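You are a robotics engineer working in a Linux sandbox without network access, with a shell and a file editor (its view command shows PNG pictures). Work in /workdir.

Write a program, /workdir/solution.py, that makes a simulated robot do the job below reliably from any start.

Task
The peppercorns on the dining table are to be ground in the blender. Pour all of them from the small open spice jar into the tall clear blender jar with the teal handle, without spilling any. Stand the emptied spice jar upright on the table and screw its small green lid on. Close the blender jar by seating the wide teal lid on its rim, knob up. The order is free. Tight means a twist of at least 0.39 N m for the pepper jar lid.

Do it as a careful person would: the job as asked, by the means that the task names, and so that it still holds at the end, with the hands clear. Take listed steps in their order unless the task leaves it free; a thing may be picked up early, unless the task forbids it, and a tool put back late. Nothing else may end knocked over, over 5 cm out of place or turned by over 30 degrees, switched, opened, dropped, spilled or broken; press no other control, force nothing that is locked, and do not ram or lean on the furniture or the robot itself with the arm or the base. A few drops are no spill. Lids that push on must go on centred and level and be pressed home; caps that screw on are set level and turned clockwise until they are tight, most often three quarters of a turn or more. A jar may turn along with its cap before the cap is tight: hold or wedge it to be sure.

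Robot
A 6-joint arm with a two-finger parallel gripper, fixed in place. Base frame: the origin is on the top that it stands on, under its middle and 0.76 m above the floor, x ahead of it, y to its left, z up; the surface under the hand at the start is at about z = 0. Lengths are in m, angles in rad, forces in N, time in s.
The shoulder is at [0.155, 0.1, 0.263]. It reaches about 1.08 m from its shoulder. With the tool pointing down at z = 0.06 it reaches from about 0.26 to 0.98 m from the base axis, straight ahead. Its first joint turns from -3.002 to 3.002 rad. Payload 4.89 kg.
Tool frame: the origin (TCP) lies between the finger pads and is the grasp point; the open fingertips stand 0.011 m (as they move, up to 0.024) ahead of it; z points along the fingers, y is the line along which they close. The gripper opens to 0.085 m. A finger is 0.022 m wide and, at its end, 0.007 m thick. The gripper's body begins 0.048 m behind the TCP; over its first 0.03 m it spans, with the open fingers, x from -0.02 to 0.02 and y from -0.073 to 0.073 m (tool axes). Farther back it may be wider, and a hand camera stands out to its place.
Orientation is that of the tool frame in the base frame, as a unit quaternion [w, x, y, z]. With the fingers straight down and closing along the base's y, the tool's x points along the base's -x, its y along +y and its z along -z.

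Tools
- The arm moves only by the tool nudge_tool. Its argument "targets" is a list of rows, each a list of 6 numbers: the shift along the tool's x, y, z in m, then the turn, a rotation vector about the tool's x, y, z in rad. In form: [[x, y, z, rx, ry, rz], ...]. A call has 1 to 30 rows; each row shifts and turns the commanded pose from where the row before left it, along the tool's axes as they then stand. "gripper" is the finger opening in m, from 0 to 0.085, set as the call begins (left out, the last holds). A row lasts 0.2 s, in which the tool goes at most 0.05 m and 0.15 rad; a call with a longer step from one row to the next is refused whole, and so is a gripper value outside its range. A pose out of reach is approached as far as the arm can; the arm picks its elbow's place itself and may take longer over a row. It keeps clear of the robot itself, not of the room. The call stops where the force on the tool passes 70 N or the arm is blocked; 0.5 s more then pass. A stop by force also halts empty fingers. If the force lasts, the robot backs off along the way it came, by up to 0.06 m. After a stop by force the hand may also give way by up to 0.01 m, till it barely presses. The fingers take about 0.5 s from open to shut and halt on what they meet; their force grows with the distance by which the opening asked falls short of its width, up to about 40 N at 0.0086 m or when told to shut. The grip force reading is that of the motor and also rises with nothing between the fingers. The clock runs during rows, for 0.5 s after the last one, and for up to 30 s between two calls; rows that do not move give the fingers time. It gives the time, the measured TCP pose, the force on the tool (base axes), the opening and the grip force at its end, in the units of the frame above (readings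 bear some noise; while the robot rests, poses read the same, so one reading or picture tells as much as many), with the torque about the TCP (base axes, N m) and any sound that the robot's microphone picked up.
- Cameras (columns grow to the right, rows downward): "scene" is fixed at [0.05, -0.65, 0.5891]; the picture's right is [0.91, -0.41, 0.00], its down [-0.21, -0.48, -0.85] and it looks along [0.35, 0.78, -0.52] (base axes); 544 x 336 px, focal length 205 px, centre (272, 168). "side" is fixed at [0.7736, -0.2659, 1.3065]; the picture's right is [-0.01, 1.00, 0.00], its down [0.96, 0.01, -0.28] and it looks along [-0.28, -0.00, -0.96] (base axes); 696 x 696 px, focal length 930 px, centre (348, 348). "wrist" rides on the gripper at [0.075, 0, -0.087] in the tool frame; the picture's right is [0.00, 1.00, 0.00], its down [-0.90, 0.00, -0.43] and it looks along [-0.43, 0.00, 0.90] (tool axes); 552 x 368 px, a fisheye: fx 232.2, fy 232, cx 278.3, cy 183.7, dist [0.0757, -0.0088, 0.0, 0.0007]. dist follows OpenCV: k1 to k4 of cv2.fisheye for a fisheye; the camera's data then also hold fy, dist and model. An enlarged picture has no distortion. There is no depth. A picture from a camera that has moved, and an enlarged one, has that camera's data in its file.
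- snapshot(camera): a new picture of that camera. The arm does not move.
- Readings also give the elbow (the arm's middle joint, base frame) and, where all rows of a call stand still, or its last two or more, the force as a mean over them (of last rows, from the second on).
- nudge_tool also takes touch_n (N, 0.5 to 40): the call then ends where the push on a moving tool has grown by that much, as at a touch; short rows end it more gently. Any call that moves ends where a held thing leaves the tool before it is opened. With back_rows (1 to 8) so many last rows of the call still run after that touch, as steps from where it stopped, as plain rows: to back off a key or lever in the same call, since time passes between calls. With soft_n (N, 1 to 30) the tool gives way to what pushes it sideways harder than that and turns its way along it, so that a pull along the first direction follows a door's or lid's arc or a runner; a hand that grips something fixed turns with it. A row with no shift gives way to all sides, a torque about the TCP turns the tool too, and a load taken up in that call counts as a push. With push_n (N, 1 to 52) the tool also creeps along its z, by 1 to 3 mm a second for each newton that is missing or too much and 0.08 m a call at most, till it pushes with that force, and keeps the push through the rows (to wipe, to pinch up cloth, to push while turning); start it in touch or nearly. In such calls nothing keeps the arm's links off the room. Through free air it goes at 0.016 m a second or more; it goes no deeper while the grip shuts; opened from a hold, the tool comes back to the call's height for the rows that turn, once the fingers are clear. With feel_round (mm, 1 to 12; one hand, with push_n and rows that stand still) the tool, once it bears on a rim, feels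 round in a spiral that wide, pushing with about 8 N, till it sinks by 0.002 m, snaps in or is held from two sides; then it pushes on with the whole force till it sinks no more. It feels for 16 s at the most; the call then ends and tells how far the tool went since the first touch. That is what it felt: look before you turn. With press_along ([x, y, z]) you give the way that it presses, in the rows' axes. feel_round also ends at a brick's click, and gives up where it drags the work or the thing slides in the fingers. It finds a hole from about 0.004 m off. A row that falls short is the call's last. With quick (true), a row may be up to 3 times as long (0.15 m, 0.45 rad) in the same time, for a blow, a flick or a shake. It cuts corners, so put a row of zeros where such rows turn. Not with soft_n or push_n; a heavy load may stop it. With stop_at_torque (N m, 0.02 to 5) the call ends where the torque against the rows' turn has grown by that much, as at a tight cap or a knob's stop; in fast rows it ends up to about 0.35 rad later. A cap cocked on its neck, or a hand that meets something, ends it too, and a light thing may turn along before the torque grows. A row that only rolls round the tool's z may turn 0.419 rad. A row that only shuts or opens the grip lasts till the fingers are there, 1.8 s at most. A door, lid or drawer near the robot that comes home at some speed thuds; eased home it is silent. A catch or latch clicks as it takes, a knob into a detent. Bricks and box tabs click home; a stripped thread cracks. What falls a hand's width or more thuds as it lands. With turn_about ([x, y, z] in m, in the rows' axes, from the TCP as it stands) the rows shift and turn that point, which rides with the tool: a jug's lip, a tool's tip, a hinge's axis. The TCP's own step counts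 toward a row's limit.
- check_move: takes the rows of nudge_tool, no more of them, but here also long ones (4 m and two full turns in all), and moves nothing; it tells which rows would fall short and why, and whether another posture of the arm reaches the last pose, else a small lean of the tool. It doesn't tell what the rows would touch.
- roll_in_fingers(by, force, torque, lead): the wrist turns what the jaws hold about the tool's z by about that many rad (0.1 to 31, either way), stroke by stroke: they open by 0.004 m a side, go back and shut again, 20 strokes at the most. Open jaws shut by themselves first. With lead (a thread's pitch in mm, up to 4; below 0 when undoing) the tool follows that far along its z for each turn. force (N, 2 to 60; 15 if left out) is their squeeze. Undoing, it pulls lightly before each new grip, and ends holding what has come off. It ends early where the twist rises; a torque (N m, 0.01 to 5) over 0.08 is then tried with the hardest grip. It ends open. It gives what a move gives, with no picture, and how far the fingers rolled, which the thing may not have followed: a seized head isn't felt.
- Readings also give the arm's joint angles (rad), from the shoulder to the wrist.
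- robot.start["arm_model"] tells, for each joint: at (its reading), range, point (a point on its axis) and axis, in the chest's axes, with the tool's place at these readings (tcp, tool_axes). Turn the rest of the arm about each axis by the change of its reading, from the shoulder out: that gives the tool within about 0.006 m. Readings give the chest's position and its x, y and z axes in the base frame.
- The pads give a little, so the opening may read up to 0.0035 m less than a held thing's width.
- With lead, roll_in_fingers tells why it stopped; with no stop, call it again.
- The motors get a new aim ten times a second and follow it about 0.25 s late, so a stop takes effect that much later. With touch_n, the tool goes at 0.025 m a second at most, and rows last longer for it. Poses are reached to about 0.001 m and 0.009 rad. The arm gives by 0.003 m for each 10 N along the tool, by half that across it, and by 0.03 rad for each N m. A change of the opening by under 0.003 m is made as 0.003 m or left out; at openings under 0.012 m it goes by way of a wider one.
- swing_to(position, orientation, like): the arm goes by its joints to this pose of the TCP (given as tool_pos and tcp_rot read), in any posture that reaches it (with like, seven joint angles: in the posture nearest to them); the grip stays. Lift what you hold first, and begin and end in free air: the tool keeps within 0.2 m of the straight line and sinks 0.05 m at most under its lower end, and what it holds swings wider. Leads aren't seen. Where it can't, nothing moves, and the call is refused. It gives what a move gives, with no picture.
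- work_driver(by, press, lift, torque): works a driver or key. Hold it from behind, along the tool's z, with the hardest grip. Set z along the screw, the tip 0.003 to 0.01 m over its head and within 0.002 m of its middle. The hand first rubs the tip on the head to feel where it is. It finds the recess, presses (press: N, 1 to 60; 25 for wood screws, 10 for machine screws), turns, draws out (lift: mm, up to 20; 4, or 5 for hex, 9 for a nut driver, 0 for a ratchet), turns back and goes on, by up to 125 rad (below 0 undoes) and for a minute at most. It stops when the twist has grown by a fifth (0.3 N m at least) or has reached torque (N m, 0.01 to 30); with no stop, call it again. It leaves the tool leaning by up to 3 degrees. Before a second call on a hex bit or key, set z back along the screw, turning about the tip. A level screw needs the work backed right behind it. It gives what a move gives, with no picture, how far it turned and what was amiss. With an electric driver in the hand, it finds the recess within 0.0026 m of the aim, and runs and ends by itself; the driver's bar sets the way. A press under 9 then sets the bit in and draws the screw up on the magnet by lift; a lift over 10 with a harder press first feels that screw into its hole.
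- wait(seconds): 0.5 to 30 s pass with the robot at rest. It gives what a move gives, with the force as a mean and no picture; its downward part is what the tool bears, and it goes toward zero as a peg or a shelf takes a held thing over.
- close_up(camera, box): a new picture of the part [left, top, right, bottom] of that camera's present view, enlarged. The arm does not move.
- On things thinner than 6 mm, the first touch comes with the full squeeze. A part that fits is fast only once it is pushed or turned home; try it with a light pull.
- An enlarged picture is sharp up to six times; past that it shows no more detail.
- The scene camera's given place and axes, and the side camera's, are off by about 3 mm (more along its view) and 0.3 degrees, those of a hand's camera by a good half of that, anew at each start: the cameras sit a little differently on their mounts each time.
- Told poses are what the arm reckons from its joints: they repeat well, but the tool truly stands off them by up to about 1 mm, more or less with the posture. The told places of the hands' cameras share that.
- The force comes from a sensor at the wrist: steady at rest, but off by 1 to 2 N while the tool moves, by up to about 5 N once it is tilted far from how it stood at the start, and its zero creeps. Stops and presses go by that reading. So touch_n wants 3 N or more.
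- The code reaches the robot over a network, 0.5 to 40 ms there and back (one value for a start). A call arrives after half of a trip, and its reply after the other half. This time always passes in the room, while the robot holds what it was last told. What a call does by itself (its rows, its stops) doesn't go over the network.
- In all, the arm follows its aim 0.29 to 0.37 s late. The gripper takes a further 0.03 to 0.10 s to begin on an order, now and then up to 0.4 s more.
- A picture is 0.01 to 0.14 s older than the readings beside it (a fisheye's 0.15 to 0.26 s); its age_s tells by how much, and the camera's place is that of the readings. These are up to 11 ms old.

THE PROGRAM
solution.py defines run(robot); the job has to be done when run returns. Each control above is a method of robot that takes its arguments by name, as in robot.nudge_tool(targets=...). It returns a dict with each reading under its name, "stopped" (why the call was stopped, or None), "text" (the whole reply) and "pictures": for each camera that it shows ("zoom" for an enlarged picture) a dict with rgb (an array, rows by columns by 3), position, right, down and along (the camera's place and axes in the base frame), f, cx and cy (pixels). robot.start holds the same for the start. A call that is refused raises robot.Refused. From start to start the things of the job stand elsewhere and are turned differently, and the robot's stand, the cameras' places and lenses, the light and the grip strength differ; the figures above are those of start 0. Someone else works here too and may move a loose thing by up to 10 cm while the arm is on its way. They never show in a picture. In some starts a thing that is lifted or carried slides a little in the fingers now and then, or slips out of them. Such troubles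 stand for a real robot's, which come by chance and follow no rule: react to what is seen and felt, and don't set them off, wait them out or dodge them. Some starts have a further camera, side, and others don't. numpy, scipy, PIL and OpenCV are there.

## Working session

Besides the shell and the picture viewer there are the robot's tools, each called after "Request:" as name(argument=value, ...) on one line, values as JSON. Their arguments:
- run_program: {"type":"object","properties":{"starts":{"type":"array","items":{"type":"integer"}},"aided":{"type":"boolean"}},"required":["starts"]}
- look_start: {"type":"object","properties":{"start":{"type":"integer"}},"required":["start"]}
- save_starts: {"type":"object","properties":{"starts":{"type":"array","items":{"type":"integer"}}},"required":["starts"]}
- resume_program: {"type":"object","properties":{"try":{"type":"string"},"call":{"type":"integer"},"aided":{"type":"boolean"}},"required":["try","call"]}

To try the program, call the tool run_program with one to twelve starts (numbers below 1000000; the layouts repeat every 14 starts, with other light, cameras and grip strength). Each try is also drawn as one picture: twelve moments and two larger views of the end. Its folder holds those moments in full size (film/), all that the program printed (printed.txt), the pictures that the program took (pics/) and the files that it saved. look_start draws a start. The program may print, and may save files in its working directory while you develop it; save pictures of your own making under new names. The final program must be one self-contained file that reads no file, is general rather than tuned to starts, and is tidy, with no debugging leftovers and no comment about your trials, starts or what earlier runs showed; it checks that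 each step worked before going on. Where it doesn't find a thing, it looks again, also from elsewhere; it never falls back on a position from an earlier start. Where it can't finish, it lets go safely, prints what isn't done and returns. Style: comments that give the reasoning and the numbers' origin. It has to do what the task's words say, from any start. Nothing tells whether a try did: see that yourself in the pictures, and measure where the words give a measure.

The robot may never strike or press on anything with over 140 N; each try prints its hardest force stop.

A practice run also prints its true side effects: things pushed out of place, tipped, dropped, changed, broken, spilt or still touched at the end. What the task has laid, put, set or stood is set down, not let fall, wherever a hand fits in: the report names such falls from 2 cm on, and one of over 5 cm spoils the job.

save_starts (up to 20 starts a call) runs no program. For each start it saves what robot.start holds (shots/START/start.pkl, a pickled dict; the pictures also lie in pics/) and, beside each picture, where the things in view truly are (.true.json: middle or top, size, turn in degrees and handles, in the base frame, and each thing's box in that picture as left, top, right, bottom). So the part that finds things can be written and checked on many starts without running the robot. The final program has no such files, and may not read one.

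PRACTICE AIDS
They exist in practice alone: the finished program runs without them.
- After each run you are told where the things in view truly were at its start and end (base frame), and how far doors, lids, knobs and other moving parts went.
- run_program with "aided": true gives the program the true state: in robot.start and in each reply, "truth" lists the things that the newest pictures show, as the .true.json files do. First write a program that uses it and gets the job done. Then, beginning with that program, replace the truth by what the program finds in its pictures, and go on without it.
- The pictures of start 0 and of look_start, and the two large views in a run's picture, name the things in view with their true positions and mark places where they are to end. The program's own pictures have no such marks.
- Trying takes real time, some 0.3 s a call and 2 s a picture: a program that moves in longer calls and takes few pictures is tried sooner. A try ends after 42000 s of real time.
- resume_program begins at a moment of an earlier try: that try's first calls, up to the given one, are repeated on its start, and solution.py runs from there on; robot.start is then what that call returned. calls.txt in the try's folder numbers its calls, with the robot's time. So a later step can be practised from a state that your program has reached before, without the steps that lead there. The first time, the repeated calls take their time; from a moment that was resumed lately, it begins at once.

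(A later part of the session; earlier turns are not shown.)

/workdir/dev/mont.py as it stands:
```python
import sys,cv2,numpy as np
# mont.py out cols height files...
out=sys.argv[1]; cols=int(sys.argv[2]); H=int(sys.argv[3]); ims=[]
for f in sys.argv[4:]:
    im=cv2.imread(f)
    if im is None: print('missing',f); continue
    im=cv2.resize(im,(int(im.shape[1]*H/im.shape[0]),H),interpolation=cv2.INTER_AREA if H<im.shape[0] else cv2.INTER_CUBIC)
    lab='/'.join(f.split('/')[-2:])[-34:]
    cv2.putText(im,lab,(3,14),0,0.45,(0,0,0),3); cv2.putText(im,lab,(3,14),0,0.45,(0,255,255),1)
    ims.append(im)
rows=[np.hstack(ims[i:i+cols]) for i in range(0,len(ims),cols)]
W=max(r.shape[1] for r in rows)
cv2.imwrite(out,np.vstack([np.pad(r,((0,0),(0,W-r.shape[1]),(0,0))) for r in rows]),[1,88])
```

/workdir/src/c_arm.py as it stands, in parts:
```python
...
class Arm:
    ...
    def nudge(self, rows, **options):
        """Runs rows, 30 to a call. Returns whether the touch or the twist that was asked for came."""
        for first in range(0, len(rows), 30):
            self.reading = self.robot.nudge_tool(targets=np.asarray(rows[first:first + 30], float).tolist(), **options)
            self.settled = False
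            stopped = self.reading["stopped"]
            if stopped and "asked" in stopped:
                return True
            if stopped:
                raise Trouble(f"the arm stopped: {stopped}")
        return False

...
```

```bash
cd /workdir; wc -l src/*; grep -E "NOTE|FIT" runs/008_start2/log.txt | cut -c1-200
```

```text
   45 src/0_head.py
  120 src/a_geometry.py
  170 src/b_vision.py
   96 src/c_arm.py
   82 src/d_room.py
  105 src/e_table.py
  173 src/f_hand.py
  248 src/g_job.py
 1039 total
   FIT teal lid guess [ 0.218 -0.284  0.   ] -> [ 0.2155 -0.2865 -0.0025] tilt 0.0 share 1.00
   FIT green lid guess [ 0.515 -0.473  0.   ] -> [ 0.5143 -0.4753 -0.0031] tilt 0.0 share 1.00
   FIT spice jar guess [ 0.431 -0.341  0.   ] -> [ 0.4283 -0.3428 -0.0011] tilt 0.0 share 1.00
   FIT blender jar guess [0.347 0.007 0.   ] -> [ 0.3465  0.0057 -0.0044] tilt 0.0 share 0.89
NOTE chose take the spice jar (np.float64(1.3089969389957472), np.float64(0.5235987755982988)) gap 0.029 feasible 19 of 24
   FIT spice jar guess [ 0.4283 -0.3428  0.    ] -> [ 0.4304 -0.3401 -0.0006] tilt 0.0 share 1.00
   FIT spice jar guess [ 0.4304 -0.3401  0.    ] -> [ 0.4304 -0.3396 -0.0012] tilt 0.0 share 1.00
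   FIT spice jar guess [ 0.4302 -0.3392  0.1122] -> [ 0.4298 -0.3376  0.1098] tilt 0.4 share 0.98
NOTE chose pour (np.float64(1.832595714594046), -1) gap 0.009 feasible 22 of 48
   FIT blender jar guess [0.3465 0.0057 0.    ] -> [ 0.3412  0.0082 -0.0133] tilt 0.0 share 0.39
   FIT blender jar guess [0.3465 0.0057 0.    ] -> [ 0.3533  0.0088 -0.0036] tilt 0.0 share 0.92
   FIT spice jar guess [0.385  0.0271 0.2395] -> [0.385  0.0272 0.24  ] tilt 0.3 share 1.00
NOTE chose set down the spice jar (array([ 0.428, -0.341,  0.   ]), np.float64(1.3089969389957472)) gap 0.020 feasible 70 of 96
   FIT spice jar guess [ 0.4266 -0.341   0.0491] -> [ 0.4264 -0.3429  0.0499] tilt 1.4 share 1.00
NOTE chose look into the spice jar None gap 0.043 feasible 23 of 24
   FIT spice jar guess [ 0.428 -0.341  0.   ] -> [ 0.4275 -0.3419 -0.0028] tilt 0.0 share 1.00
NOTE pepper (0.05185699462890625, 0.35469722747802734)
NOTE chose take the green lid (np.float64(1.832595714594046), 1.5707963267948966) gap 0.026 feasible 23 of 24
   FIT green lid guess [ 0.5143 -0.4753  0.    ] -> [ 0.5152 -0.4739 -0.0024] tilt 0.0 share 1.00
   FIT green lid guess [ 0.5152 -0.4739  0.    ] -> [ 0.5154 -0.4739 -0.002 ] tilt 0.0 share 1.00
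   FIT green lid guess [ 0.5145 -0.4731  0.113 ] -> [ 0.5141 -0.4737  0.1095] tilt 0.8 share 0.95
NOTE chose screw on the green lid 4.1887902047863905 gap 0.054 feasible 4 of 24
   FIT spice jar guess [ 0.4275 -0.3419  0.    ] -> [ 0.4284 -0.342  -0.0018] tilt 0.0 share 1.00
   FIT green lid guess [ 0.4623 -0.2811  0.1143] -> [ 0.4622 -0.2807  0.1137] tilt 0.3 share 0.93
   FIT spice jar guess [ 0.4284 -0.342   0.    ] -> [ 0.4284 -0.3419 -0.0018] tilt 0.0 share 1.00
NOTE tap True [-0.168  -0.6752 -0.8685] [ 0.3 -0.9  0.9] [0.13 0.04 0.01]
NOTE tap True [-0.1303 -0.1459 -9.364 ] [0.  0.4 0.4] [-0.03  0.02  0.02]
NOTE run down True 4.531 [-0.1 -0.2  1.7] [0.04 0.01 0.02]
NOTE chose tighten the green lid 2.8797932657906435 gap 0.055 feasible 11 of 24
   FIT closed spice jar guess [ 0.4284 -0.342   0.    ] -> [ 0.4286 -0.3442 -0.0032] tilt 0.0 share 1.00
   FIT closed spice jar guess [ 0.4286 -0.3442  0.    ] -> [ 0.4288 -0.3452 -0.0039] tilt 0.0 share 1.00
NOTE looks [ 0.4286 -0.3442  0.    ] [ 0.4288 -0.3452 -0.0039]
NOTE touch [ 0.429  -0.3444  0.1238] [0.2 0.  0.7] [-0.01  0.02  0.02]
NOTE pressed [ 0.4294 -0.3464  0.1233] [-9.1  7.7 53.7] [0.65 0.05 0.05]
NOTE tighten True 0.407 [ 0.6 -0.2  5.6] [-0.07  0.07 -0.01] 0.0381
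NOTE chose take the teal lid (np.float64(1.832595714594046), np.float64(1.5707963267948966)) gap 0.030 feasible 53 of 72
   FIT teal lid guess [ 0.2155 -0.2865  0.    ] -> [ 0.2162 -0.2848 -0.0031] tilt 0.0 share 1.00
   FIT teal lid guess [ 0.2162 -0.2848  0.    ] -> [ 0.2166 -0.2852 -0.0027] tilt 0.0 share 0.87
   FIT teal lid guess [ 0.2161 -0.2836  0.1133] -> [ 0.2159 -0.2845  0.1083] tilt 0.1 share 0.85
NOTE chose put on the teal lid (np.float64(2.6179938779914944), -1) gap 0.035 feasible 31 of 48
   FIT blender jar guess [0.3533 0.0088 0.    ] -> [ 0.3473  0.0066 -0.0044] tilt 0.0 share 0.63
   FIT teal lid guess [ 0.2536 -0.1646  0.2249] -> [ 0.2533 -0.1646  0.2256] tilt 0.2 share 0.80
   FIT blender jar guess [0.3473 0.0066 0.    ] -> [ 0.3473  0.0066 -0.0044] tilt 0.0 share 0.61
NOTE lid True [ 0.0553 -0.5319 -6.7596] [-0.8 -0.1  1.6] [ 0.08 -0.06  0.01]
NOTE lid pressed [-1.5  0.   9. ] [ 0.18 -0.08  0.11]
NOTE end calls 99 real 286
```

View /workdir/runs/008_start2/film.png

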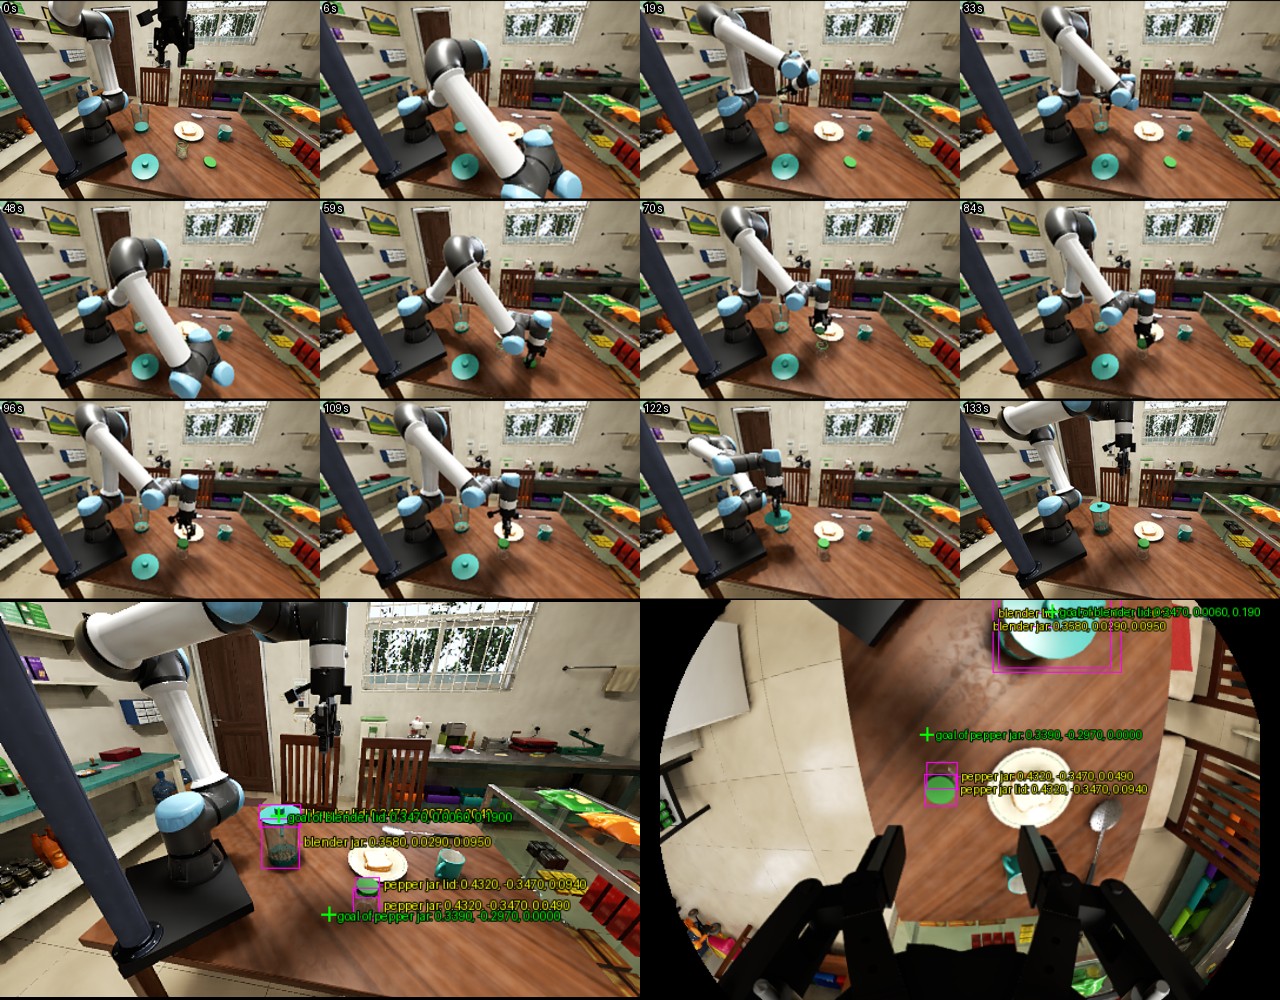

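```bash
cd /workdir; grep -vE "NOTE|FIT|close_up|wait" runs/008_start2/log.txt | cut -c1-250 | sed 's/nudge_tool //; s/q \[.*\] //' ; head -5 runs/008_start2/calls.txt; tail -3 runs/008_start2/calls.txt; ls runs/008_start2/film
```

```text
1 snapshot {'camera': 'wrist'}
2 snapshot {'camera': 'scene'}
3 snapshot {'camera': 'side'}
8 t=2.4 {'gripper': 0.085, 'n': 3} p [0.2839, -0.3799, 0.5462] F [0.0, 0.0, -0.2] T [0.01, 0.0, 0.0] w 0.0852  joints allow a turn about the tool's z of=[4.363, -1.571]
9 t=6.1 {'n': 15} p [0.4104, -0.4129, 0.0982] F [-0.6, 0.1, -0.5] T [0.1, -0.1, -0.02] w 0.0852  joints allow a turn about the tool's z of=[2.793, -3.316]
12 t=8.9 {'n': 6} p [0.4293, -0.3426, 0.0577] F [-0.5, -0.3, -0.1] T [0.08, -0.11, 0.01] w 0.0852  joints allow a turn about the tool's z of=[2.618, -3.316]
15 t=11.4 {'gripper': 0.0, 'n': 3} p [0.4295, -0.3428, 0.0584] F [-0.3, -0.2, 2.7] T [0.18, -0.07, 0.02] w 0.0672  joints allow a turn about the tool's z of=[2.618, -3.316]
16 t=13.2 {'n': 6} p [0.4293, -0.3419, 0.1702] F [-0.1, 0.5, -2.3] T [0.2, -0.12, 0.01] w 0.0672  joints allow a turn about the tool's z of=[2.618, -3.316]
19 t=18.9 {'n': 17} p [0.3867, 0.0235, 0.2994] F [-0.8, -0.5, -1.3] T [0.08, -0.1, -0.08] w 0.0672  joints allow a turn about the tool's z of=[2.618, -3.316]
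24 t=21.1 {'n': 1} p [0.3939, 0.0261, 0.3006] F [-0.7, 0.0, -1.6] T [0.1, -0.07, -0.06] w 0.0672  joints allow a turn about the tool's z of=[2.618, -3.316]
25 t=27.7 {'n': 30} p [0.3833, 0.0384, 0.3003] F [0.2, 0.6, -2.3] T [0.21, 0.0, 0.12] w 0.0672  joints allow a turn about the tool's z of=[5.061, -1.047]
26 t=30.9 {'n': 13} p [0.3544, 0.0189, 0.3002] F [0.0, 0.9, -2.6] T [0.29, 0.01, 0.12] w 0.0672  joints allow a turn about the tool's z of=[5.934, 0.0]
28 t=37.9 {'n': 22} p [0.3941, 0.0258, 0.3] F [0.5, 0.2, -1.5] T [0.13, 0.05, 0.1] w 0.0672  joints allow a turn about the tool's z of=[2.618, -3.316]
29 t=42.6 {'n': 19} p [0.4266, -0.3452, 0.1087] F [0.0, 0.1, -1.2] T [0.13, -0.07, 0.06] w 0.0672  joints allow a turn about the tool's z of=[2.618, -3.316]
32 t=45.1 {'n': 3} p [0.4279, -0.3446, 0.0711] F [-0.1, 0.5, -1.1] T [0.1, -0.08, 0.05] w 0.0672  joints allow a turn about the tool's z of=[2.618, -3.316]
33 t=46.9 {'touch_n': 4, 'n': 11} p [0.4279, -0.3446, 0.0588] F [-0.6, 0.8, 0.4] T [0.08, -0.12, -0.01] w 0.0672 stopped in row 7: the force on the tool changed by as much as was asked; the com
34 t=48.3 {'gripper': 0.085, 'n': 3} p [0.4279, -0.3446, 0.0588] F [-0.4, 0.4, -0.7] T [0.1, -0.11, 0.01] w 0.0852  joints allow a turn about the tool's z of=[2.618, -3.316]
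35 t=49.9 {'n': 5} p [0.4098, -0.4129, 0.0974] F [-0.3, 0.5, -0.8] T [0.11, -0.08, 0.01] w 0.0852  joints allow a turn about the tool's z of=[2.793, -3.316]
36 t=52.3 {'n': 9} p [0.4471, -0.4125, 0.1698] F [0.7, -0.9, 0.1] T [0.12, 0.1, 0.01] w 0.0852  joints allow a turn about the tool's z of=[2.793, -3.316]
40 t=54.8 {'gripper': 0.079, 'n': 3} p [0.4473, -0.4125, 0.1698] F [0.5, -0.6, 0.0] T [0.09, 0.07, 0.01] w 0.0792  joints allow a turn about the tool's z of=[2.793, -3.316]
41 t=56.0 {'n': 3} p [0.515, -0.4757, 0.1003] F [-0.1, 0.0, 0.5] T [-0.01, -0.02, 0.01] w 0.0792  joints allow a turn about the tool's z of=[2.618, -3.316]
44 t=58.7 {'n': 5} p [0.5149, -0.4737, 0.0215] F [0.2, -0.1, 0.3] T [0.01, 0.03, 0.03] w 0.0792  joints allow a turn about the tool's z of=[2.618, -3.316]
47 t=61.1 {'gripper': 0.0, 'n': 3} p [0.5147, -0.4737, 0.0216] F [-0.1, -0.4, 0.6] T [0.08, -0.01, 0.01] w 0.0621  joints allow a turn about the tool's z of=[2.618, -3.316]
48 t=63.0 {'n': 6} p [0.5145, -0.4732, 0.134] F [0.2, -0.1, -0.4] T [0.01, 0.03, 0.0] w 0.0621  joints allow a turn about the tool's z of=[2.618, -3.316]
51 t=68.7 {'n': 20} p [0.4617, -0.2802, 0.1384] F [0.1, 0.1, -0.1] T [-0.01, 0.02, 0.02] w 0.0621  joints allow a turn about the tool's z of=[4.887, -1.047]
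56 t=71.7 {'n': 6} p [0.4282, -0.3416, 0.1247] F [-0.5, 0.0, -0.1] T [0.0, -0.07, 0.02] w 0.0621  joints allow a turn about the tool's z of=[5.061, -0.873]
57 t=73.1 {'touch_n': 4, 'n': 10} p [0.4278, -0.3424, 0.1202] F [0.3, -0.9, 0.9] T [0.13, 0.04, 0.01] w 0.0621 stopped in row 5: the force on the tool changed by as much as was asked; the comma
58 t=73.9 {'n': 1} p [0.4276, -0.3421, 0.1239] F [0.5, 0.0, 0.0] T [0.0, 0.06, 0.0] w 0.0621  joints allow a turn about the tool's z of=[5.061, -0.873]
59 t=76.2 {'touch_n': 4, 'n': 10} p [0.4278, -0.3416, 0.1117] F [0.0, 0.4, 0.4] T [-0.03, 0.02, 0.02] w 0.0621 stopped in row 9: the force on the tool changed by as much as was asked; the comma
60 t=77.6 {'push_n': 18, 'n': 4} p [0.4275, -0.3435, 0.1111] F [-2.7, -1.3, 17.2] T [0.25, 0.24, 0.07] w 0.0621  joints allow a turn about the tool's z of=[5.061, -0.873]
61 t=84.3 {'push_n': 18, 'stop_at_torque': 0.15, 'turn_about': [-0.0005184076033278928, -0.0005872030774718174, 0.024882953914136103], 'n': 30} p [0.429, -0.3428, 0.1084] F [1.7, 1.3, 15.1] T [0.14, 0.1, -0.05] w 0.0621 q [-1.03  0.35  0. 
62 t=86.0 {'push_n': 18, 'stop_at_torque': 0.15, 'turn_about': [-0.0005184076033278928, -0.0005872030774718174, 0.024882953914136103], 'n': 6} p [0.4286, -0.3441, 0.1085] F [-0.1, -0.2, 1.7] T [0.04, 0.01, 0.02] w 0.0615 q [-1.03  0.35  0.
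63 t=87.4 {'gripper': 0.079, 'n': 3} p [0.4286, -0.3441, 0.1084] F [0.0, -0.2, 0.1] T [0.04, -0.01, 0.03] w 0.0789  joints allow a turn about the tool's z of=[0.524, -5.411]
64 t=89.0 {'n': 5} p [0.4268, -0.343, 0.1877] F [-0.1, -0.3, -0.2] T [0.04, -0.02, 0.0] w 0.0789  joints allow a turn about the tool's z of=[0.524, -5.411]
65 t=89.9 {'n': 1} p [0.4276, -0.3422, 0.1747] F [0.1, -0.1, 0.5] T [0.02, 0.01, 0.03] w 0.0789  joints allow a turn about the tool's z of=[0.524, -5.411]
68 t=96.2 {'n': 23} p [0.4291, -0.3442, 0.1744] F [0.2, -0.1, -0.1] T [0.03, 0.02, 0.0] w 0.0789  joints allow a turn about the tool's z of=[3.665, -2.269]
71 t=98.5 {'gripper': 0.04, 'n': 3} p [0.4291, -0.344, 0.1315] F [0.1, -0.5, 0.2] T [0.08, 0.0, 0.03] w 0.0399  joints allow a turn about the tool's z of=[3.665, -2.269]
72 t=100.0 {'touch_n': 4, 'n': 6} p [0.429, -0.3444, 0.1238] F [0.2, 0.0, 0.7] T [-0.01, 0.02, 0.02] w 0.0399 stopped in row 5: the force on the tool changed by as much as was asked; the comman
73 t=102.8 {'push_n': 52, 'n': 8} p [0.4294, -0.3464, 0.1233] F [-9.1, 7.7, 53.7] T [0.65, 0.05, 0.05] w 0.0396  joints allow a turn about the tool's z of=[3.665, -2.269]
74 t=105.0 {'push_n': 52, 'stop_at_torque': 0.47, 'n': 30} p [0.432, -0.3483, 0.1239] F [0.6, -0.2, 5.6] T [-0.07, 0.07, -0.01] w 0.0381 stopped in row 5: the torque grew by the amount asked; t
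75 t=106.6 {'n': 2} p [0.4316, -0.3474, 0.1512] F [-0.3, -0.4, -0.7] T [0.07, -0.04, 0.0] w 0.0405  joints allow a turn about the tool's z of=[3.316, -2.618]
76 t=107.4 {'gripper': 0.079, 'n': 1} p [0.4322, -0.3478, 0.1844] F [0.3, 0.1, -0.1] T [-0.01, 0.04, 0.0] w 0.0792  joints allow a turn about the tool's z of=[3.316, -2.618]
77 t=108.8 {'gripper': 0.06, 'n': 3} p [0.4322, -0.3479, 0.1842] F [0.1, 0.1, -0.2] T [0.0, 0.01, 0.01] w 0.0603  joints allow a turn about the tool's z of=[3.316, -2.618]
78 t=110.8 {'n': 6} p [0.2161, -0.286, 0.1276] F [-0.2, -0.2, -0.2] T [0.04, -0.02, 0.02] w 0.0603  joints allow a turn about the tool's z of=[3.142, -2.793]
81 t=113.5 {'n': 5} p [0.216, -0.2843, 0.0487] F [-0.1, -0.1, -0.1] T [0.01, -0.02, 0.01] w 0.0603  joints allow a turn about the tool's z of=[3.142, -2.793]
84 t=115.9 {'gripper': 0.0, 'n': 3} p [0.216, -0.2844, 0.049] F [-0.2, -0.1, 0.1] T [0.02, -0.03, 0.02] w 0.0351  joints allow a turn about the tool's z of=[3.142, -2.793]
85 t=117.8 {'n': 6} p [0.2161, -0.2836, 0.1613] F [-0.2, 0.2, -0.6] T [-0.02, -0.04, 0.0] w 0.0351  joints allow a turn about the tool's z of=[3.142, -2.793]
88 t=120.9 {'n': 6} p [0.2533, -0.1639, 0.2773] F [-0.1, -0.5, -1.1] T [0.08, -0.03, 0.0] w 0.0351  joints allow a turn about the tool's z of=[3.665, -2.269]
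93 t=124.1 {'n': 7} p [0.3473, 0.0075, 0.2724] F [-0.6, -0.3, -0.9] T [0.05, -0.1, 0.0] w 0.0351  joints allow a turn about the tool's z of=[2.967, -2.967]
94 t=125.1 {'n': 2} p [0.3468, 0.0066, 0.2436] F [-0.2, -0.2, -0.1] T [0.02, -0.03, 0.01] w 0.0351  joints allow a turn about the tool's z of=[2.967, -2.967]
95 t=127.0 {'touch_n': 4, 'n': 11} p [0.347, 0.0068, 0.2308] F [-0.8, -0.1, 1.6] T [0.08, -0.06, 0.01] w 0.0351 stopped in row 7: the force on the tool changed by as much as was asked; the comm
96 t=127.8 {'n': 1} p [0.3473, 0.0067, 0.2307] F [-1.5, 0.0, 9.0] T [0.18, -0.08, 0.11] w 0.0351  joints allow a turn about the tool's z of=[2.967, -2.967]
97 t=129.6 {'gripper': 0.06, 'n': 3} p [0.3472, 0.0068, 0.2307] F [-0.4, -0.3, 0.7] T [0.05, -0.07, 0.02] w 0.06  joints allow a turn about the tool's z of=[2.967, -2.967]
98 t=131.2 {'n': 5} p [0.3468, 0.007, 0.3081] F [-0.4, 0.0, -0.8] T [0.0, -0.07, -0.01] w 0.06  joints allow a turn about the tool's z of=[2.967, -2.967]
99 t=133.2 {'n': 7} p [0.3807, -0.22, 0.4803] F [-0.3, 0.7, -0.5] T [-0.11, -0.04, 0.01] w 0.06  joints allow a turn about the tool's z of=[3.142, -2.967]
1 0.1 s snapshot
2 0.1 s snapshot
3 0.1 s snapshot
4 0.4 s close_up
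5 0.6 s close_up
97 129.6 s nudge_tool
98 131.2 s nudge_tool
99 133.2 s nudge_tool
00_0s.png
01_6s.png
02_19s.png
03_33s.png
04_48s.png
05_59s.png
06_70s.png
07_84s.png
08_96s.png
09_109s.png
10_122s.png
11_133s.png
```

Request:
run_program(starts=[14,15,17,18,24,26])

```text
start 14: the program ran to its end; ended at 362 s after 356 calls; force stops 0; side effects: none; picture: runs/009_start14/film.png
truly, at the start (base frame, m): pepper jar middle [0.396, -0.359, 0.049], turned -67.0 degrees; blender jar middle [0.328, -0.024, 0.095], turned 8.0 degrees; dining table top [0.304, -0.332, 0.0], turned 135.0 degrees; blender lid middle [0.09, -0.288, 0.022], turned -129.0 degrees; blender jar rim top [0.303, -0.028, 0.19], turned 8.0 degrees
truly, at the end (base frame, m): pepper jar middle [0.398, -0.359, 0.049], turned -73.0 degrees; blender jar middle [0.328, -0.024, 0.095], turned 8.0 degrees; dining table top [0.304, -0.332, 0.0], turned 135.0 degrees; blender lid middle [0.09, -0.288, 0.022], turned -129.0 degrees; blender jar rim top [0.303, -0.028, 0.19], turned 8.0 degrees; pepper jar lid middle [0.399, -0.359, 0.106], turned 86.0 degrees
Trouble: the arm stopped: stopped in row 5: the held thing left the tool; the commanded pose is now the measured one.
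Trouble: the arm stopped: stopped in row 5: the held thing left the tool; the commanded pose is now the measured one.
Trouble: the green lid does not go over the neck.
Trouble: the green lid does not go over the neck.
Trouble: the green lid does not go over the neck.
Trouble: there is no room to take the teal lid.
Trouble: the green lid does not sit in the fingers as it was taken.
Trouble: the green lid does not sit in the fingers as it was taken.
Trouble: the green lid does not sit in the fingers as it was taken.
Trouble: the green lid does not sit in the fingers as it was taken.

start 15: the program ran to its end; ended at 231 s after 206 calls; force stops 0; side effects: none; picture: runs/009_start15/film.png
truly, at the start (base frame, m): pepper jar middle [0.409, -0.437, 0.049], turned 135.0 degrees; blender jar middle [0.408, -0.051, 0.095], turned -7.0 degrees; dining table top [0.304, -0.332, 0.0], turned 135.0 degrees; blender lid middle [0.279, -0.357, 0.022], turned -175.0 degrees; blender jar rim top [0.383, -0.047, 0.19], turned -7.0 degrees
truly, at the end (base frame, m): pepper jar middle [0.408, -0.435, 0.049], turned 78.0 degrees; blender jar middle [0.408, -0.051, 0.095], turned -7.0 degrees; dining table top [0.304, -0.332, 0.0], turned 135.0 degrees; blender lid middle [0.384, -0.048, 0.204], turned -86.0 degrees; blender jar rim top [0.383, -0.047, 0.19], turned -7.0 degrees; pepper jar lid middle [0.408, -0.435, 0.094], turned -175.0 degrees
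Trouble: the arm stopped: stopped in row 7: the held thing left the tool; the commanded pose is now the measured one.
Trouble: the blender jar does not stay in one place.

start 17: the program ran to its end; ended at 282 s after 304 calls; force stops 0; side effects: blender lid is still touched; picture: runs/009_start17/film.png
truly, at the start (base frame, m): pepper jar middle [0.419, -0.433, 0.049], turned 176.0 degrees; blender jar middle [0.399, -0.076, 0.095], turned 91.0 degrees; dining table top [0.339, -0.297, 0.0], turned 135.0 degrees; blender lid middle [0.203, -0.309, 0.022], turned 36.0 degrees; blender jar rim top [0.4, -0.101, 0.19], turned 91.0 degrees
truly, at the end (base frame, m): pepper jar middle [0.423, -0.435, 0.049], turned 136.0 degrees; blender jar middle [0.399, -0.076, 0.095], turned 91.0 degrees; dining table top [0.339, -0.297, 0.0], turned 135.0 degrees; blender lid middle [0.379, -0.22, 0.453], turned 152.0 degrees; blender jar rim top [0.4, -0.101, 0.19], turned 91.0 degrees; pepper jar lid middle [0.423, -0.435, 0.094], turned 48.0 degrees
Trouble: the teal lid does not go into the rim.
Trouble: the teal lid is no longer between the fingers.
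Trouble: the teal lid does not go into the rim.
Trouble: the teal lid does not go into the rim.
Trouble: the teal lid does not go into the rim.

start 18: the program ran to its end; ended at 253 s after 256 calls; force stops 0; side effects: blender lid is still touched; picture: runs/009_start18/film.png
truly, at the start (base frame, m): pepper jar middle [0.426, -0.371, 0.049], turned -174.0 degrees; blender jar middle [0.418, -0.007, 0.095], turned -141.0 degrees; dining table top [0.339, -0.297, 0.0], turned 135.0 degrees; blender lid middle [0.219, -0.229, 0.022], turned 49.0 degrees; blender jar rim top [0.438, 0.009, 0.19], turned -141.0 degrees
truly, at the end (base frame, m): pepper jar middle [0.43, -0.374, 0.049], turned 130.0 degrees; blender jar middle [0.418, -0.007, 0.095], turned -141.0 degrees; dining table top [0.339, -0.297, 0.0], turned 135.0 degrees; blender lid middle [0.377, -0.218, 0.443], turned 69.0 degrees; blender jar rim top [0.438, 0.009, 0.19], turned -141.0 degrees; pepper jar lid middle [0.43, -0.374, 0.094], turned -113.0 degrees
Trouble: the teal lid is no longer between the fingers.
Trouble: the teal lid does not go into the rim.
Trouble: the arm stopped: stopped in row 4: the held thing left the tool; the commanded pose is now the measured one.
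Trouble: the teal lid does not go into the rim.
Trouble: the teal lid does not go into the rim.

start 24: the program ran to its end; ended at 152 s after 102 calls; force stops 0; side effects: blender lid is still touched; picture: runs/009_start24/film.png
truly, at the start (base frame, m): pepper jar middle [0.395, -0.37, 0.049], turned 76.0 degrees; blender jar middle [0.308, -0.077, 0.095], turned -69.0 degrees; dining table top [0.304, -0.332, 0.0], turned 135.0 degrees; blender lid middle [0.146, -0.298, 0.022], turned 148.0 degrees; blender jar rim top [0.299, -0.053, 0.19], turned -69.0 degrees
truly, at the end (base frame, m): pepper jar middle [0.403, -0.376, 0.049], turned -11.0 degrees; blender jar middle [0.308, -0.077, 0.095], turned -69.0 degrees; dining table top [0.304, -0.332, 0.0], turned 135.0 degrees; blender lid middle [0.374, -0.214, 0.455], turned 100.0 degrees; blender jar rim top [0.299, -0.053, 0.19], turned -69.0 degrees; pepper jar lid middle [0.403, -0.376, 0.094], turned -104.0 degrees
Trouble: the teal lid does not sit in the fingers as it was taken.
Trouble: the teal lid does not sit in the fingers as it was taken.
Trouble: the teal lid does not sit in the fingers as it was taken.
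Trouble: the teal lid does not sit in the fingers as it was taken.
Trouble: the teal lid does not sit in the fingers as it was taken.

start 26: the program ran to its end; ended at 199 s after 195 calls; force stops 0; side effects: none; picture: runs/009_start26/film.png
truly, at the start (base frame, m): pepper jar middle [0.373, -0.346, 0.049], turned -45.0 degrees; blender jar middle [0.256, -0.104, 0.095], turned -49.0 degrees; dining table top [0.304, -0.332, 0.0], turned 135.0 degrees; blender lid middle [0.173, -0.258, 0.022], turned 51.0 degrees; blender jar rim top [0.239, -0.085, 0.19], turned -49.0 degrees
truly, at the end (base frame, m): pepper jar middle [0.383, -0.359, 0.049], turned 159.0 degrees; blender jar middle [0.256, -0.104, 0.095], turned -49.0 degrees; dining table top [0.304, -0.332, 0.0], turned 135.0 degrees; blender lid middle [0.173, -0.258, 0.022], turned 51.0 degrees; blender jar rim top [0.239, -0.085, 0.19], turned -49.0 degrees; pepper jar lid middle [0.383, -0.359, 0.094], turned -158.0 degrees
Trouble: the teal lid is no longer between the fingers.
Trouble: the teal lid is no longer between the fingers.
Trouble: the teal lid is no longer between the fingers.
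Trouble: the teal lid is no longer between the fingers.
Trouble: the teal lid is no longer between the fingers.
```

```bash
cd /workdir; cat > dev/lg.sh <<'E'
#!/bin/sh
# lg.sh run from to : compact log between call numbers
awk -v a=$2 -v b=$3 '/^[0-9]+ /{n=$1} n>=a && n<=b' /workdir/runs/$1/log.txt | grep -vE "close_up|snapshot| wait " | sed -E "s/nudge_tool //; s/ q \[[^]]*\]//; s/joints allow.*//; s/; the commanded.*//; s/the force on the tool changed.*/TOUCH/; s/np.float64//g; s/([0-9]\.[0-9]{4})[0-9]+/\1/g; s/ +/ /g" | cut -c1-210
E
chmod +x dev/lg.sh; grep -nE "NOTE" runs/009_start14/log.txt | sed -E 's/np.float64//g; s/([0-9]\.[0-9]{3})[0-9]+/\1/g' | cut -c1-150 | head -50; grep -n "left the tool" runs/009_start1[458]/log.txt | grep -v NOTE | cut -c1-60
```

```text
14:NOTE chose take the spice jar ((3.141), (0.523)) gap 0.036 feasible 11 of 24
28:NOTE chose pour ((3.665), 1) gap 0.009 feasible 20 of 48
42:NOTE chose set down the spice jar (array([ 0.398, -0.362,  0.   ]), (3.141)) gap 0.020 feasible 39 of 96
51:NOTE chose look into the spice jar None gap 0.014 feasible 23 of 24
56:NOTE pepper (0.030, 0.376)
59:NOTE chose take the green lid ((2.617), 1.570) gap 0.027 feasible 23 of 24
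73:NOTE TROUBLE the arm stopped: stopped in row 5: the held thing left the tool; the commanded pose is now the measured one
91:NOTE chose take the green lid ((2.094), 1.570) gap 0.014 feasible 23 of 24
105:NOTE TROUBLE the arm stopped: stopped in row 5: the held thing left the tool; the commanded pose is now the measured one
123:NOTE chose take the green lid ((2.094), 1.570) gap 0.016 feasible 23 of 24
137:NOTE chose screw on the green lid 4.188 gap 0.023 feasible 4 of 24
147:NOTE tap True [-0.058  0.455  0.57  ] [-0.1 -0.3  0.6] [0.02 0.   0.01]
150:NOTE tap True [-0.218  0.079   0.667] [0. 0. 1.] [-0.02  0.02  0.01]
153:NOTE tap True [-0.387 -0.359  0.385] [0.2 0.2 0.6] [-0.06  0.03  0.01]
156:NOTE tap True [0.324 0.091 0.579] [-0.1 -0.2  0.5] [0.   0.01 0.01]
160:NOTE chose screw on the green lid 4.188 gap 0.027 feasible 4 of 24
170:NOTE tap True [ 0.289 -0.122 -0.015] [ 0.  -0.1  0.7] [ 0.01 -0.01  0.02]
173:NOTE tap True [ 0.793  0.243 -0.368] [ 0.4 -0.2  0.9] [0.03 0.05 0.01]
176:NOTE tap True [ 0.039 -0.383  0.077] [ 0.  -0.2  0.3] [0.03 0.   0.01]
179:NOTE tap True [ 0.148 -0.328 -0.055] [ 0.2 -0.2  0.7] [0.03 0.03 0.01]
183:NOTE chose screw on the green lid 4.188 gap 0.024 feasible 4 of 24
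193:NOTE tap True [ 0.025   0.501 -0.108] [-0.2  0.   1.2] [ 0.02 -0.04  0.02]
196:NOTE tap True [ 0.893  -0.430 -0.081] [ 0.5 -0.4  0.5] [0.04 0.05 0.  ]
199:NOTE tap True [-0.606 -0.398 -0.208] [ 0.4 -0.1  0.7] [0.02 0.06 0.01]
202:NOTE tap True [0.293  0.469 0.018] [-0.1 -0.1  1. ] [ 0.02 -0.03  0.01]
206:NOTE chose screw on the green lid 4.188 gap 0.024 feasible 4 of 24
216:NOTE tap True [-0.720 -0.291  1.502] [0.  0.3 1. ] [-0.04  0.02  0.  ]
219:NOTE tap True [-0.045  0.344  1.375 ] [0.2 0.1 0.6] [-0.01  0.04  0.01]
222:NOTE tap True [-0.025 -0.393  1.462] [ 0.2 -0.1  0.9] [0.   0.03 0.01]
225:NOTE tap True [-0.342 -0.656  1.175] [ 0.  -0.2  0.4] [-0.01  0.03  0.01]
228:NOTE TROUBLE the green lid does not go over the neck
231:NOTE chose set down the green lid (array([ 0.395, -0.548,  0.   ]), (3.665)) gap 0.019 feasible 90 of 96
258:NOTE chose take the green lid ((2.094), 1.570) gap 0.014 feasible 23 of 24
272:NOTE chose screw on the green lid 4.188 gap 0.023 feasible 4 of 24
282:NOTE tap True [-0.517 -0.590  0.177] [ 0.3 -0.1  0.3] [0.02 0.03 0.01]
285:NOTE tap True [0.182 0.509 0.077] [ 0.4 -0.3  0.3] [0.03 0.06 0.01]
288:NOTE tap True [0.232  0.282  0.062] [ 0.7 -0.1  1.1] [0.  0.1 0. ]
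291:NOTE tap True [-0.228 -0.107  0.079] [ 0.5 -0.2  1. ] [0.03 0.09 0.01]
295:NOTE chose screw on the green lid 4.188 gap 0.026 feasible 4 of 24
305:NOTE tap True [ 0.173 -0.325 -0.435] [0.5 0.  0.2] [-0.01  0.06  0.  ]
308:NOTE tap True [-0.087 -0.091 -0.752 ] [ 0.3 -0.2  0.6] [0.01 0.05 0.02]
311:NOTE tap True [ 0.503   0.195 -0.554] [ 0.5 -0.3  0.7] [0.03 0.07 0.02]
314:NOTE tap True [-0.262 -0.642 -0.731] [ 0.  -0.2  0.6] [0.04 0.05 0.01]
318:NOTE chose screw on the green lid 4.188 gap 0.025 feasible 4 of 24
328:NOTE tap True [ 0.224 -0.061 -1.254] [ 0.5 -0.3  1.1] [0.06 0.06 0.01]
331:NOTE tap True [-0.206 -0.664 -1.254] [ 0.  -0.4  0.9] [ 0.06 -0.01  0.01]
334:NOTE tap True [ 0.224  0.338 -1.354] [0.4 0.2 0.8] [-0.02  0.05  0.01]
337:NOTE tap True [-0.175 -0.361 -1.254] [ 0.9 -0.2  0.7] [0.03 0.11 0.  ]
341:NOTE chose screw on the green lid 4.188 gap 0.024 feasible 4 of 24
351:NOTE tap True [ 0.222  -0.004  0.289] [0.4 0.  1. ] [0.   0.05 0.01]
runs/009_start14/log.txt:72:51 t=64.2 nudge_tool {'n': 14} p
runs/009_start14/log.txt:104:74 t=85.8 nudge_tool {'n': 15} 
runs/009_start15/log.txt:163:109 t=137.9 nudge_tool {'n': 7}
runs/009_start18/log.txt:234:157 t=178.6 nudge_tool {'n': 6}
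```

```bash
cd /workdir; dev/lg.sh 009_start14 45 103; ls runs/009_start14/f*.jpg | tr '\n' ' ' | sed 's/runs.009_start14.//g' | cut -c1-400; grep -E "^(51|74) " runs/009_start14/log.txt | cut -c230-700
```

```text
 FIT green lid guess [ 0.4814 -0.5126 0. ] -> [ 0.4812 -0.5124 -0.0007] tilt 0.0 share 1.00
47 t=59.7 {'gripper': 0.0, 'n': 3} p [0.4811, -0.5126, 0.0217] F [-0.1, -0.1, 0.4] T [0.01, -0.01, 0.01] w 0.0624 
48 t=61.6 {'n': 6} p [0.4814, -0.5128, 0.1336] F [0.0, -0.4, -0.1] T [0.06, 0.01, -0.01] w 0.0624 
 FIT green lid guess [ 0.4814 -0.5128 0.1126] -> [ 0.4809 -0.5147 0.1099] tilt 1.2 share 0.93
51 t=64.2 {'n': 14} p [0.4683, -0.455, 0.17] F [-0.2, -0.3, -0.4] T [0.06, -0.03, 0.01] w 0.0 stopped in row 5: the held thing left the tool
NOTE TROUBLE the arm stopped: stopped in row 5: the held thing left the tool
52 t=66.0 {'gripper': 0.085, 'n': 3} p [0.4682, -0.4552, 0.1696] F [-0.2, -0.3, -0.4] T [0.04, -0.03, 0.0] w 0.0853 
53 t=67.2 {'n': 3} p [0.4676, -0.4548, 0.2202] F [-0.1, 0.0, -0.4] T [0.0, 0.0, 0.0] w 0.0853 
54 t=69.6 {'n': 9} p [0.3802, -0.2198, 0.4801] F [0.1, -0.4, -0.7] T [0.05, 0.02, 0.0] w 0.0853 
 FIT teal lid guess [ 0.0908 -0.2881 0. ] -> [ 0.0904 -0.2931 -0.0038] tilt 0.0 share 0.79
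 FIT green lid guess [ 0.392 -0.593 0. ] -> [ 0.3963 -0.6066 -0.0175] tilt 0.0 share 0.68
 FIT spice jar guess [ 0.3987 -0.3623 0. ] -> [ 0.399 -0.3624 -0.0002] tilt 0.0 share 1.00
 FIT blender jar guess [ 0.3044 -0.0279 0. ] -> [ 0.3036 -0.0317 -0.0027] tilt 0.0 share 0.58
63 t=72.5 {'gripper': 0.079, 'n': 3} p [0.3814, -0.2195, 0.48] F [0.3, 0.1, -0.8] T [-0.01, 0.04, 0.0] w 0.0792 
64 t=75.9 {'n': 13} p [0.3959, -0.6062, 0.1001] F [-0.4, -0.1, -0.1] T [0.01, -0.05, 0.0] w 0.0792 
NOTE chose take the green lid ((2.0943), 1.5707) gap 0.014 feasible 23 of 24
 FIT green lid guess [ 0.3963 -0.6066 0. ] -> [ 0.392 -0.594 -0.0007] tilt 0.0 share 1.00
67 t=78.8 {'n': 6} p [0.3921, -0.5941, 0.0208] F [0.0, -0.5, 0.4] T [0.08, 0.01, 0.01] w 0.0788 
 FIT green lid guess [ 0.392 -0.594 0. ] -> [ 0.3917 -0.5937 -0.0005] tilt 0.0 share 0.99
70 t=81.3 {'gripper': 0.0, 'n': 3} p [0.3921, -0.5945, 0.021] F [0.1, 0.1, 0.5] T [0.0, 0.04, 0.0] w 0.0612 
71 t=83.1 {'n': 6} p [0.3918, -0.594, 0.1331] F [-0.3, 0.0, -0.3] T [-0.02, -0.04, -0.01] w 0.0612 
 FIT green lid guess [ 0.3918 -0.594 0.1121] -> [ 0.3922 -0.5962 0.1076] tilt 4.9 share 0.87
74 t=85.8 {'n': 15} p [0.4038, -0.5071, 0.1344] F [0.0, -0.4, -0.5] T [0.07, -0.02, 0.01] w 0.0 stopped in row 5: the held thing left the tool
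NOTE TROUBLE the arm stopped: stopped in row 5: the held thing left the tool
75 t=87.6 {'gripper': 0.085, 'n': 3} p [0.4038, -0.5075, 0.1345] F [-0.1, 0.0, 0.1] T [0.01, -0.02, 0.01] w 0.0853 
76 t=88.8 {'n': 3} p [0.405, -0.5061, 0.1847] F [-0.3, 0.0, -0.2] T [-0.01, -0.03, -0.01] w 0.0853 
77 t=91.5 {'n': 10} p [0.3802, -0.2201, 0.4805] F [0.0, -0.4, -0.2] T [0.06, 0.0, 0.0] w 0.0853 
 FIT teal lid guess [ 0.0904 -0.2931 0. ] -> [ 0.0904 -0.293 -0.0038] tilt 0.0 share 0.79
 FIT green lid guess [ 0.395 -0.545 0. ] -> [ 0.3985 -0.5569 -0.0161] tilt 0.0 share 0.77
 FIT spice jar guess [ 0.399 -0.3624 0. ] -> [ 0.3992 -0.3622 0. ] tilt 0.0 share 1.00
 FIT blender jar guess [ 0.3036 -0.0317 0. ] -> [ 0.3037 -0.0314 -0.0024] tilt 0.0 share 0.57
86 t=94.5 {'gripper': 0.079, 'n': 3} p [0.3803, -0.2203, 0.4803] F [0.1, -0.4, -0.1] T [0.06, 0.01, 0.0] w 0.0792 
87 t=97.5 {'n': 12} p [0.3971, -0.5569, 0.0998] F [0.4, 0.0, 0.6] T [-0.01, 0.06, 0.01] w 0.0792 
NOTE chose take the green lid ((2.0943), 1.5707) gap 0.016 feasible 23 of 24
 FIT green lid guess [ 0.3985 -0.5569 0. ] -> [ 0.3963 -0.5476 -0.0069] tilt 0.0 share 0.80
90 t=100.4 {'n': 6} p [0.3966, -0.5474, 0.0208] F [0.6, 0.1, 0.2] T [-0.02, 0.09, 0.01] w 0.0792 
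 FIT green lid guess [ 0.3963 -0.5476 0. ] -> [ 0.3961 -0.5478 -0.0037] tilt 0.0 share 0.74
93 t=103.5 {'gripper': 0.0, 'n': 3} p [0.3967, -0.5478, 0.0215] F [-0.1, -0.5, -0.2] T [0.07, -0.02, 0.01] w 0.062 
94 t=105.3 {'n': 6} p [0.396, -0.547, 0.1336] F [0.3, -0.1, -0.3] T [0.02, 0.04, 0.0] w 0.062 
 FIT green lid guess [ 0.396 -0.5469 0.1126] -> [ 0.3954 -0.5475 0.1075] tilt 4.9 share 0.85
97 t=110.2 {'n': 16} p [0.4338, -0.2996, 0.1406] F [0.4, 0.0, 0.0] T [0.01, 0.06, 0.01] w 0.0612 
NOTE chose screw on the green lid 4.1887 gap 0.023 feasible 4 of 24
 FIT spice jar guess [ 0.3992 -0.3622 0. ] -> [ 0.4006 -0.3589 -0.0014] tilt 0.0 share 1.00
 FIT green lid guess [ 0.4335 -0.3016 0.1147] -> [ 0.4335 -0.3044 0.1172] tilt 4.0 share 0.90
 FIT spice jar guess [ 0.4006 -0.3589 0. ] -> [ 0.4007 -0.3589 -0.0015] tilt 0.0 share 1.00
102 t=113.0 {'n': 5} p [0.4005, -0.3558, 0.124] F [0.4, 0.4, 0.4] T [-0.06, 0.06, 0.01] w 0.0612 
103 t=114.4 {'touch_n': 4, 'n': 10} p [0.4002, -0.3549, 0.1205] F [-0.1, -0.3, 0.6] T [0.02, 0.0, 0.01] w 0.0612 stopped in row 5: TOUCH
NOTE tap True [-0.0587 0.4556 0.57 ] [-0.1 -0.3 0.6] [0.02 0. 0.01]
f004.jpg f005.jpg f006.jpg f007.jpg f011.jpg f014.jpg f018.jpg f021.jpg f022.jpg f023.jpg f031.jpg f038.jpg f043.jpg f046.jpg f050.jpg f059.jpg f060.jpg f061.jpg f062.jpg f066.jpg f069.jpg f073.jpg f082.jpg f083.jpg f084.jpg f085.jpg f089.jpg f092.jpg f096.jpg f099.jpg f100.jpg f101.jpg f114.jpg f115.jpg f116.jpg f129.jpg f130.jpg f131.jpg f144.jpg f145.jpg f146.jpg f160.jpg f172.jpg f173.jpg f174
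measured one heard: thud joints allow a turn about the tool's z of=[4.014, -2.094] heard=thud stopped in row 5=the held thing left the tool; the commanded pose is now the measured one
e measured one heard: thud joints allow a turn about the tool's z of=[3.665, -2.269] heard=thud stopped in row 5=the held thing left the tool; the commanded pose is now the measured one
```

```bash
cd /workdir; python dev/mont.py tmp/m.jpg 5 330 runs/009_start14/f{050,066,069,073,089,092,096,100,101,115}.jpg
```

```text
(no output)
```

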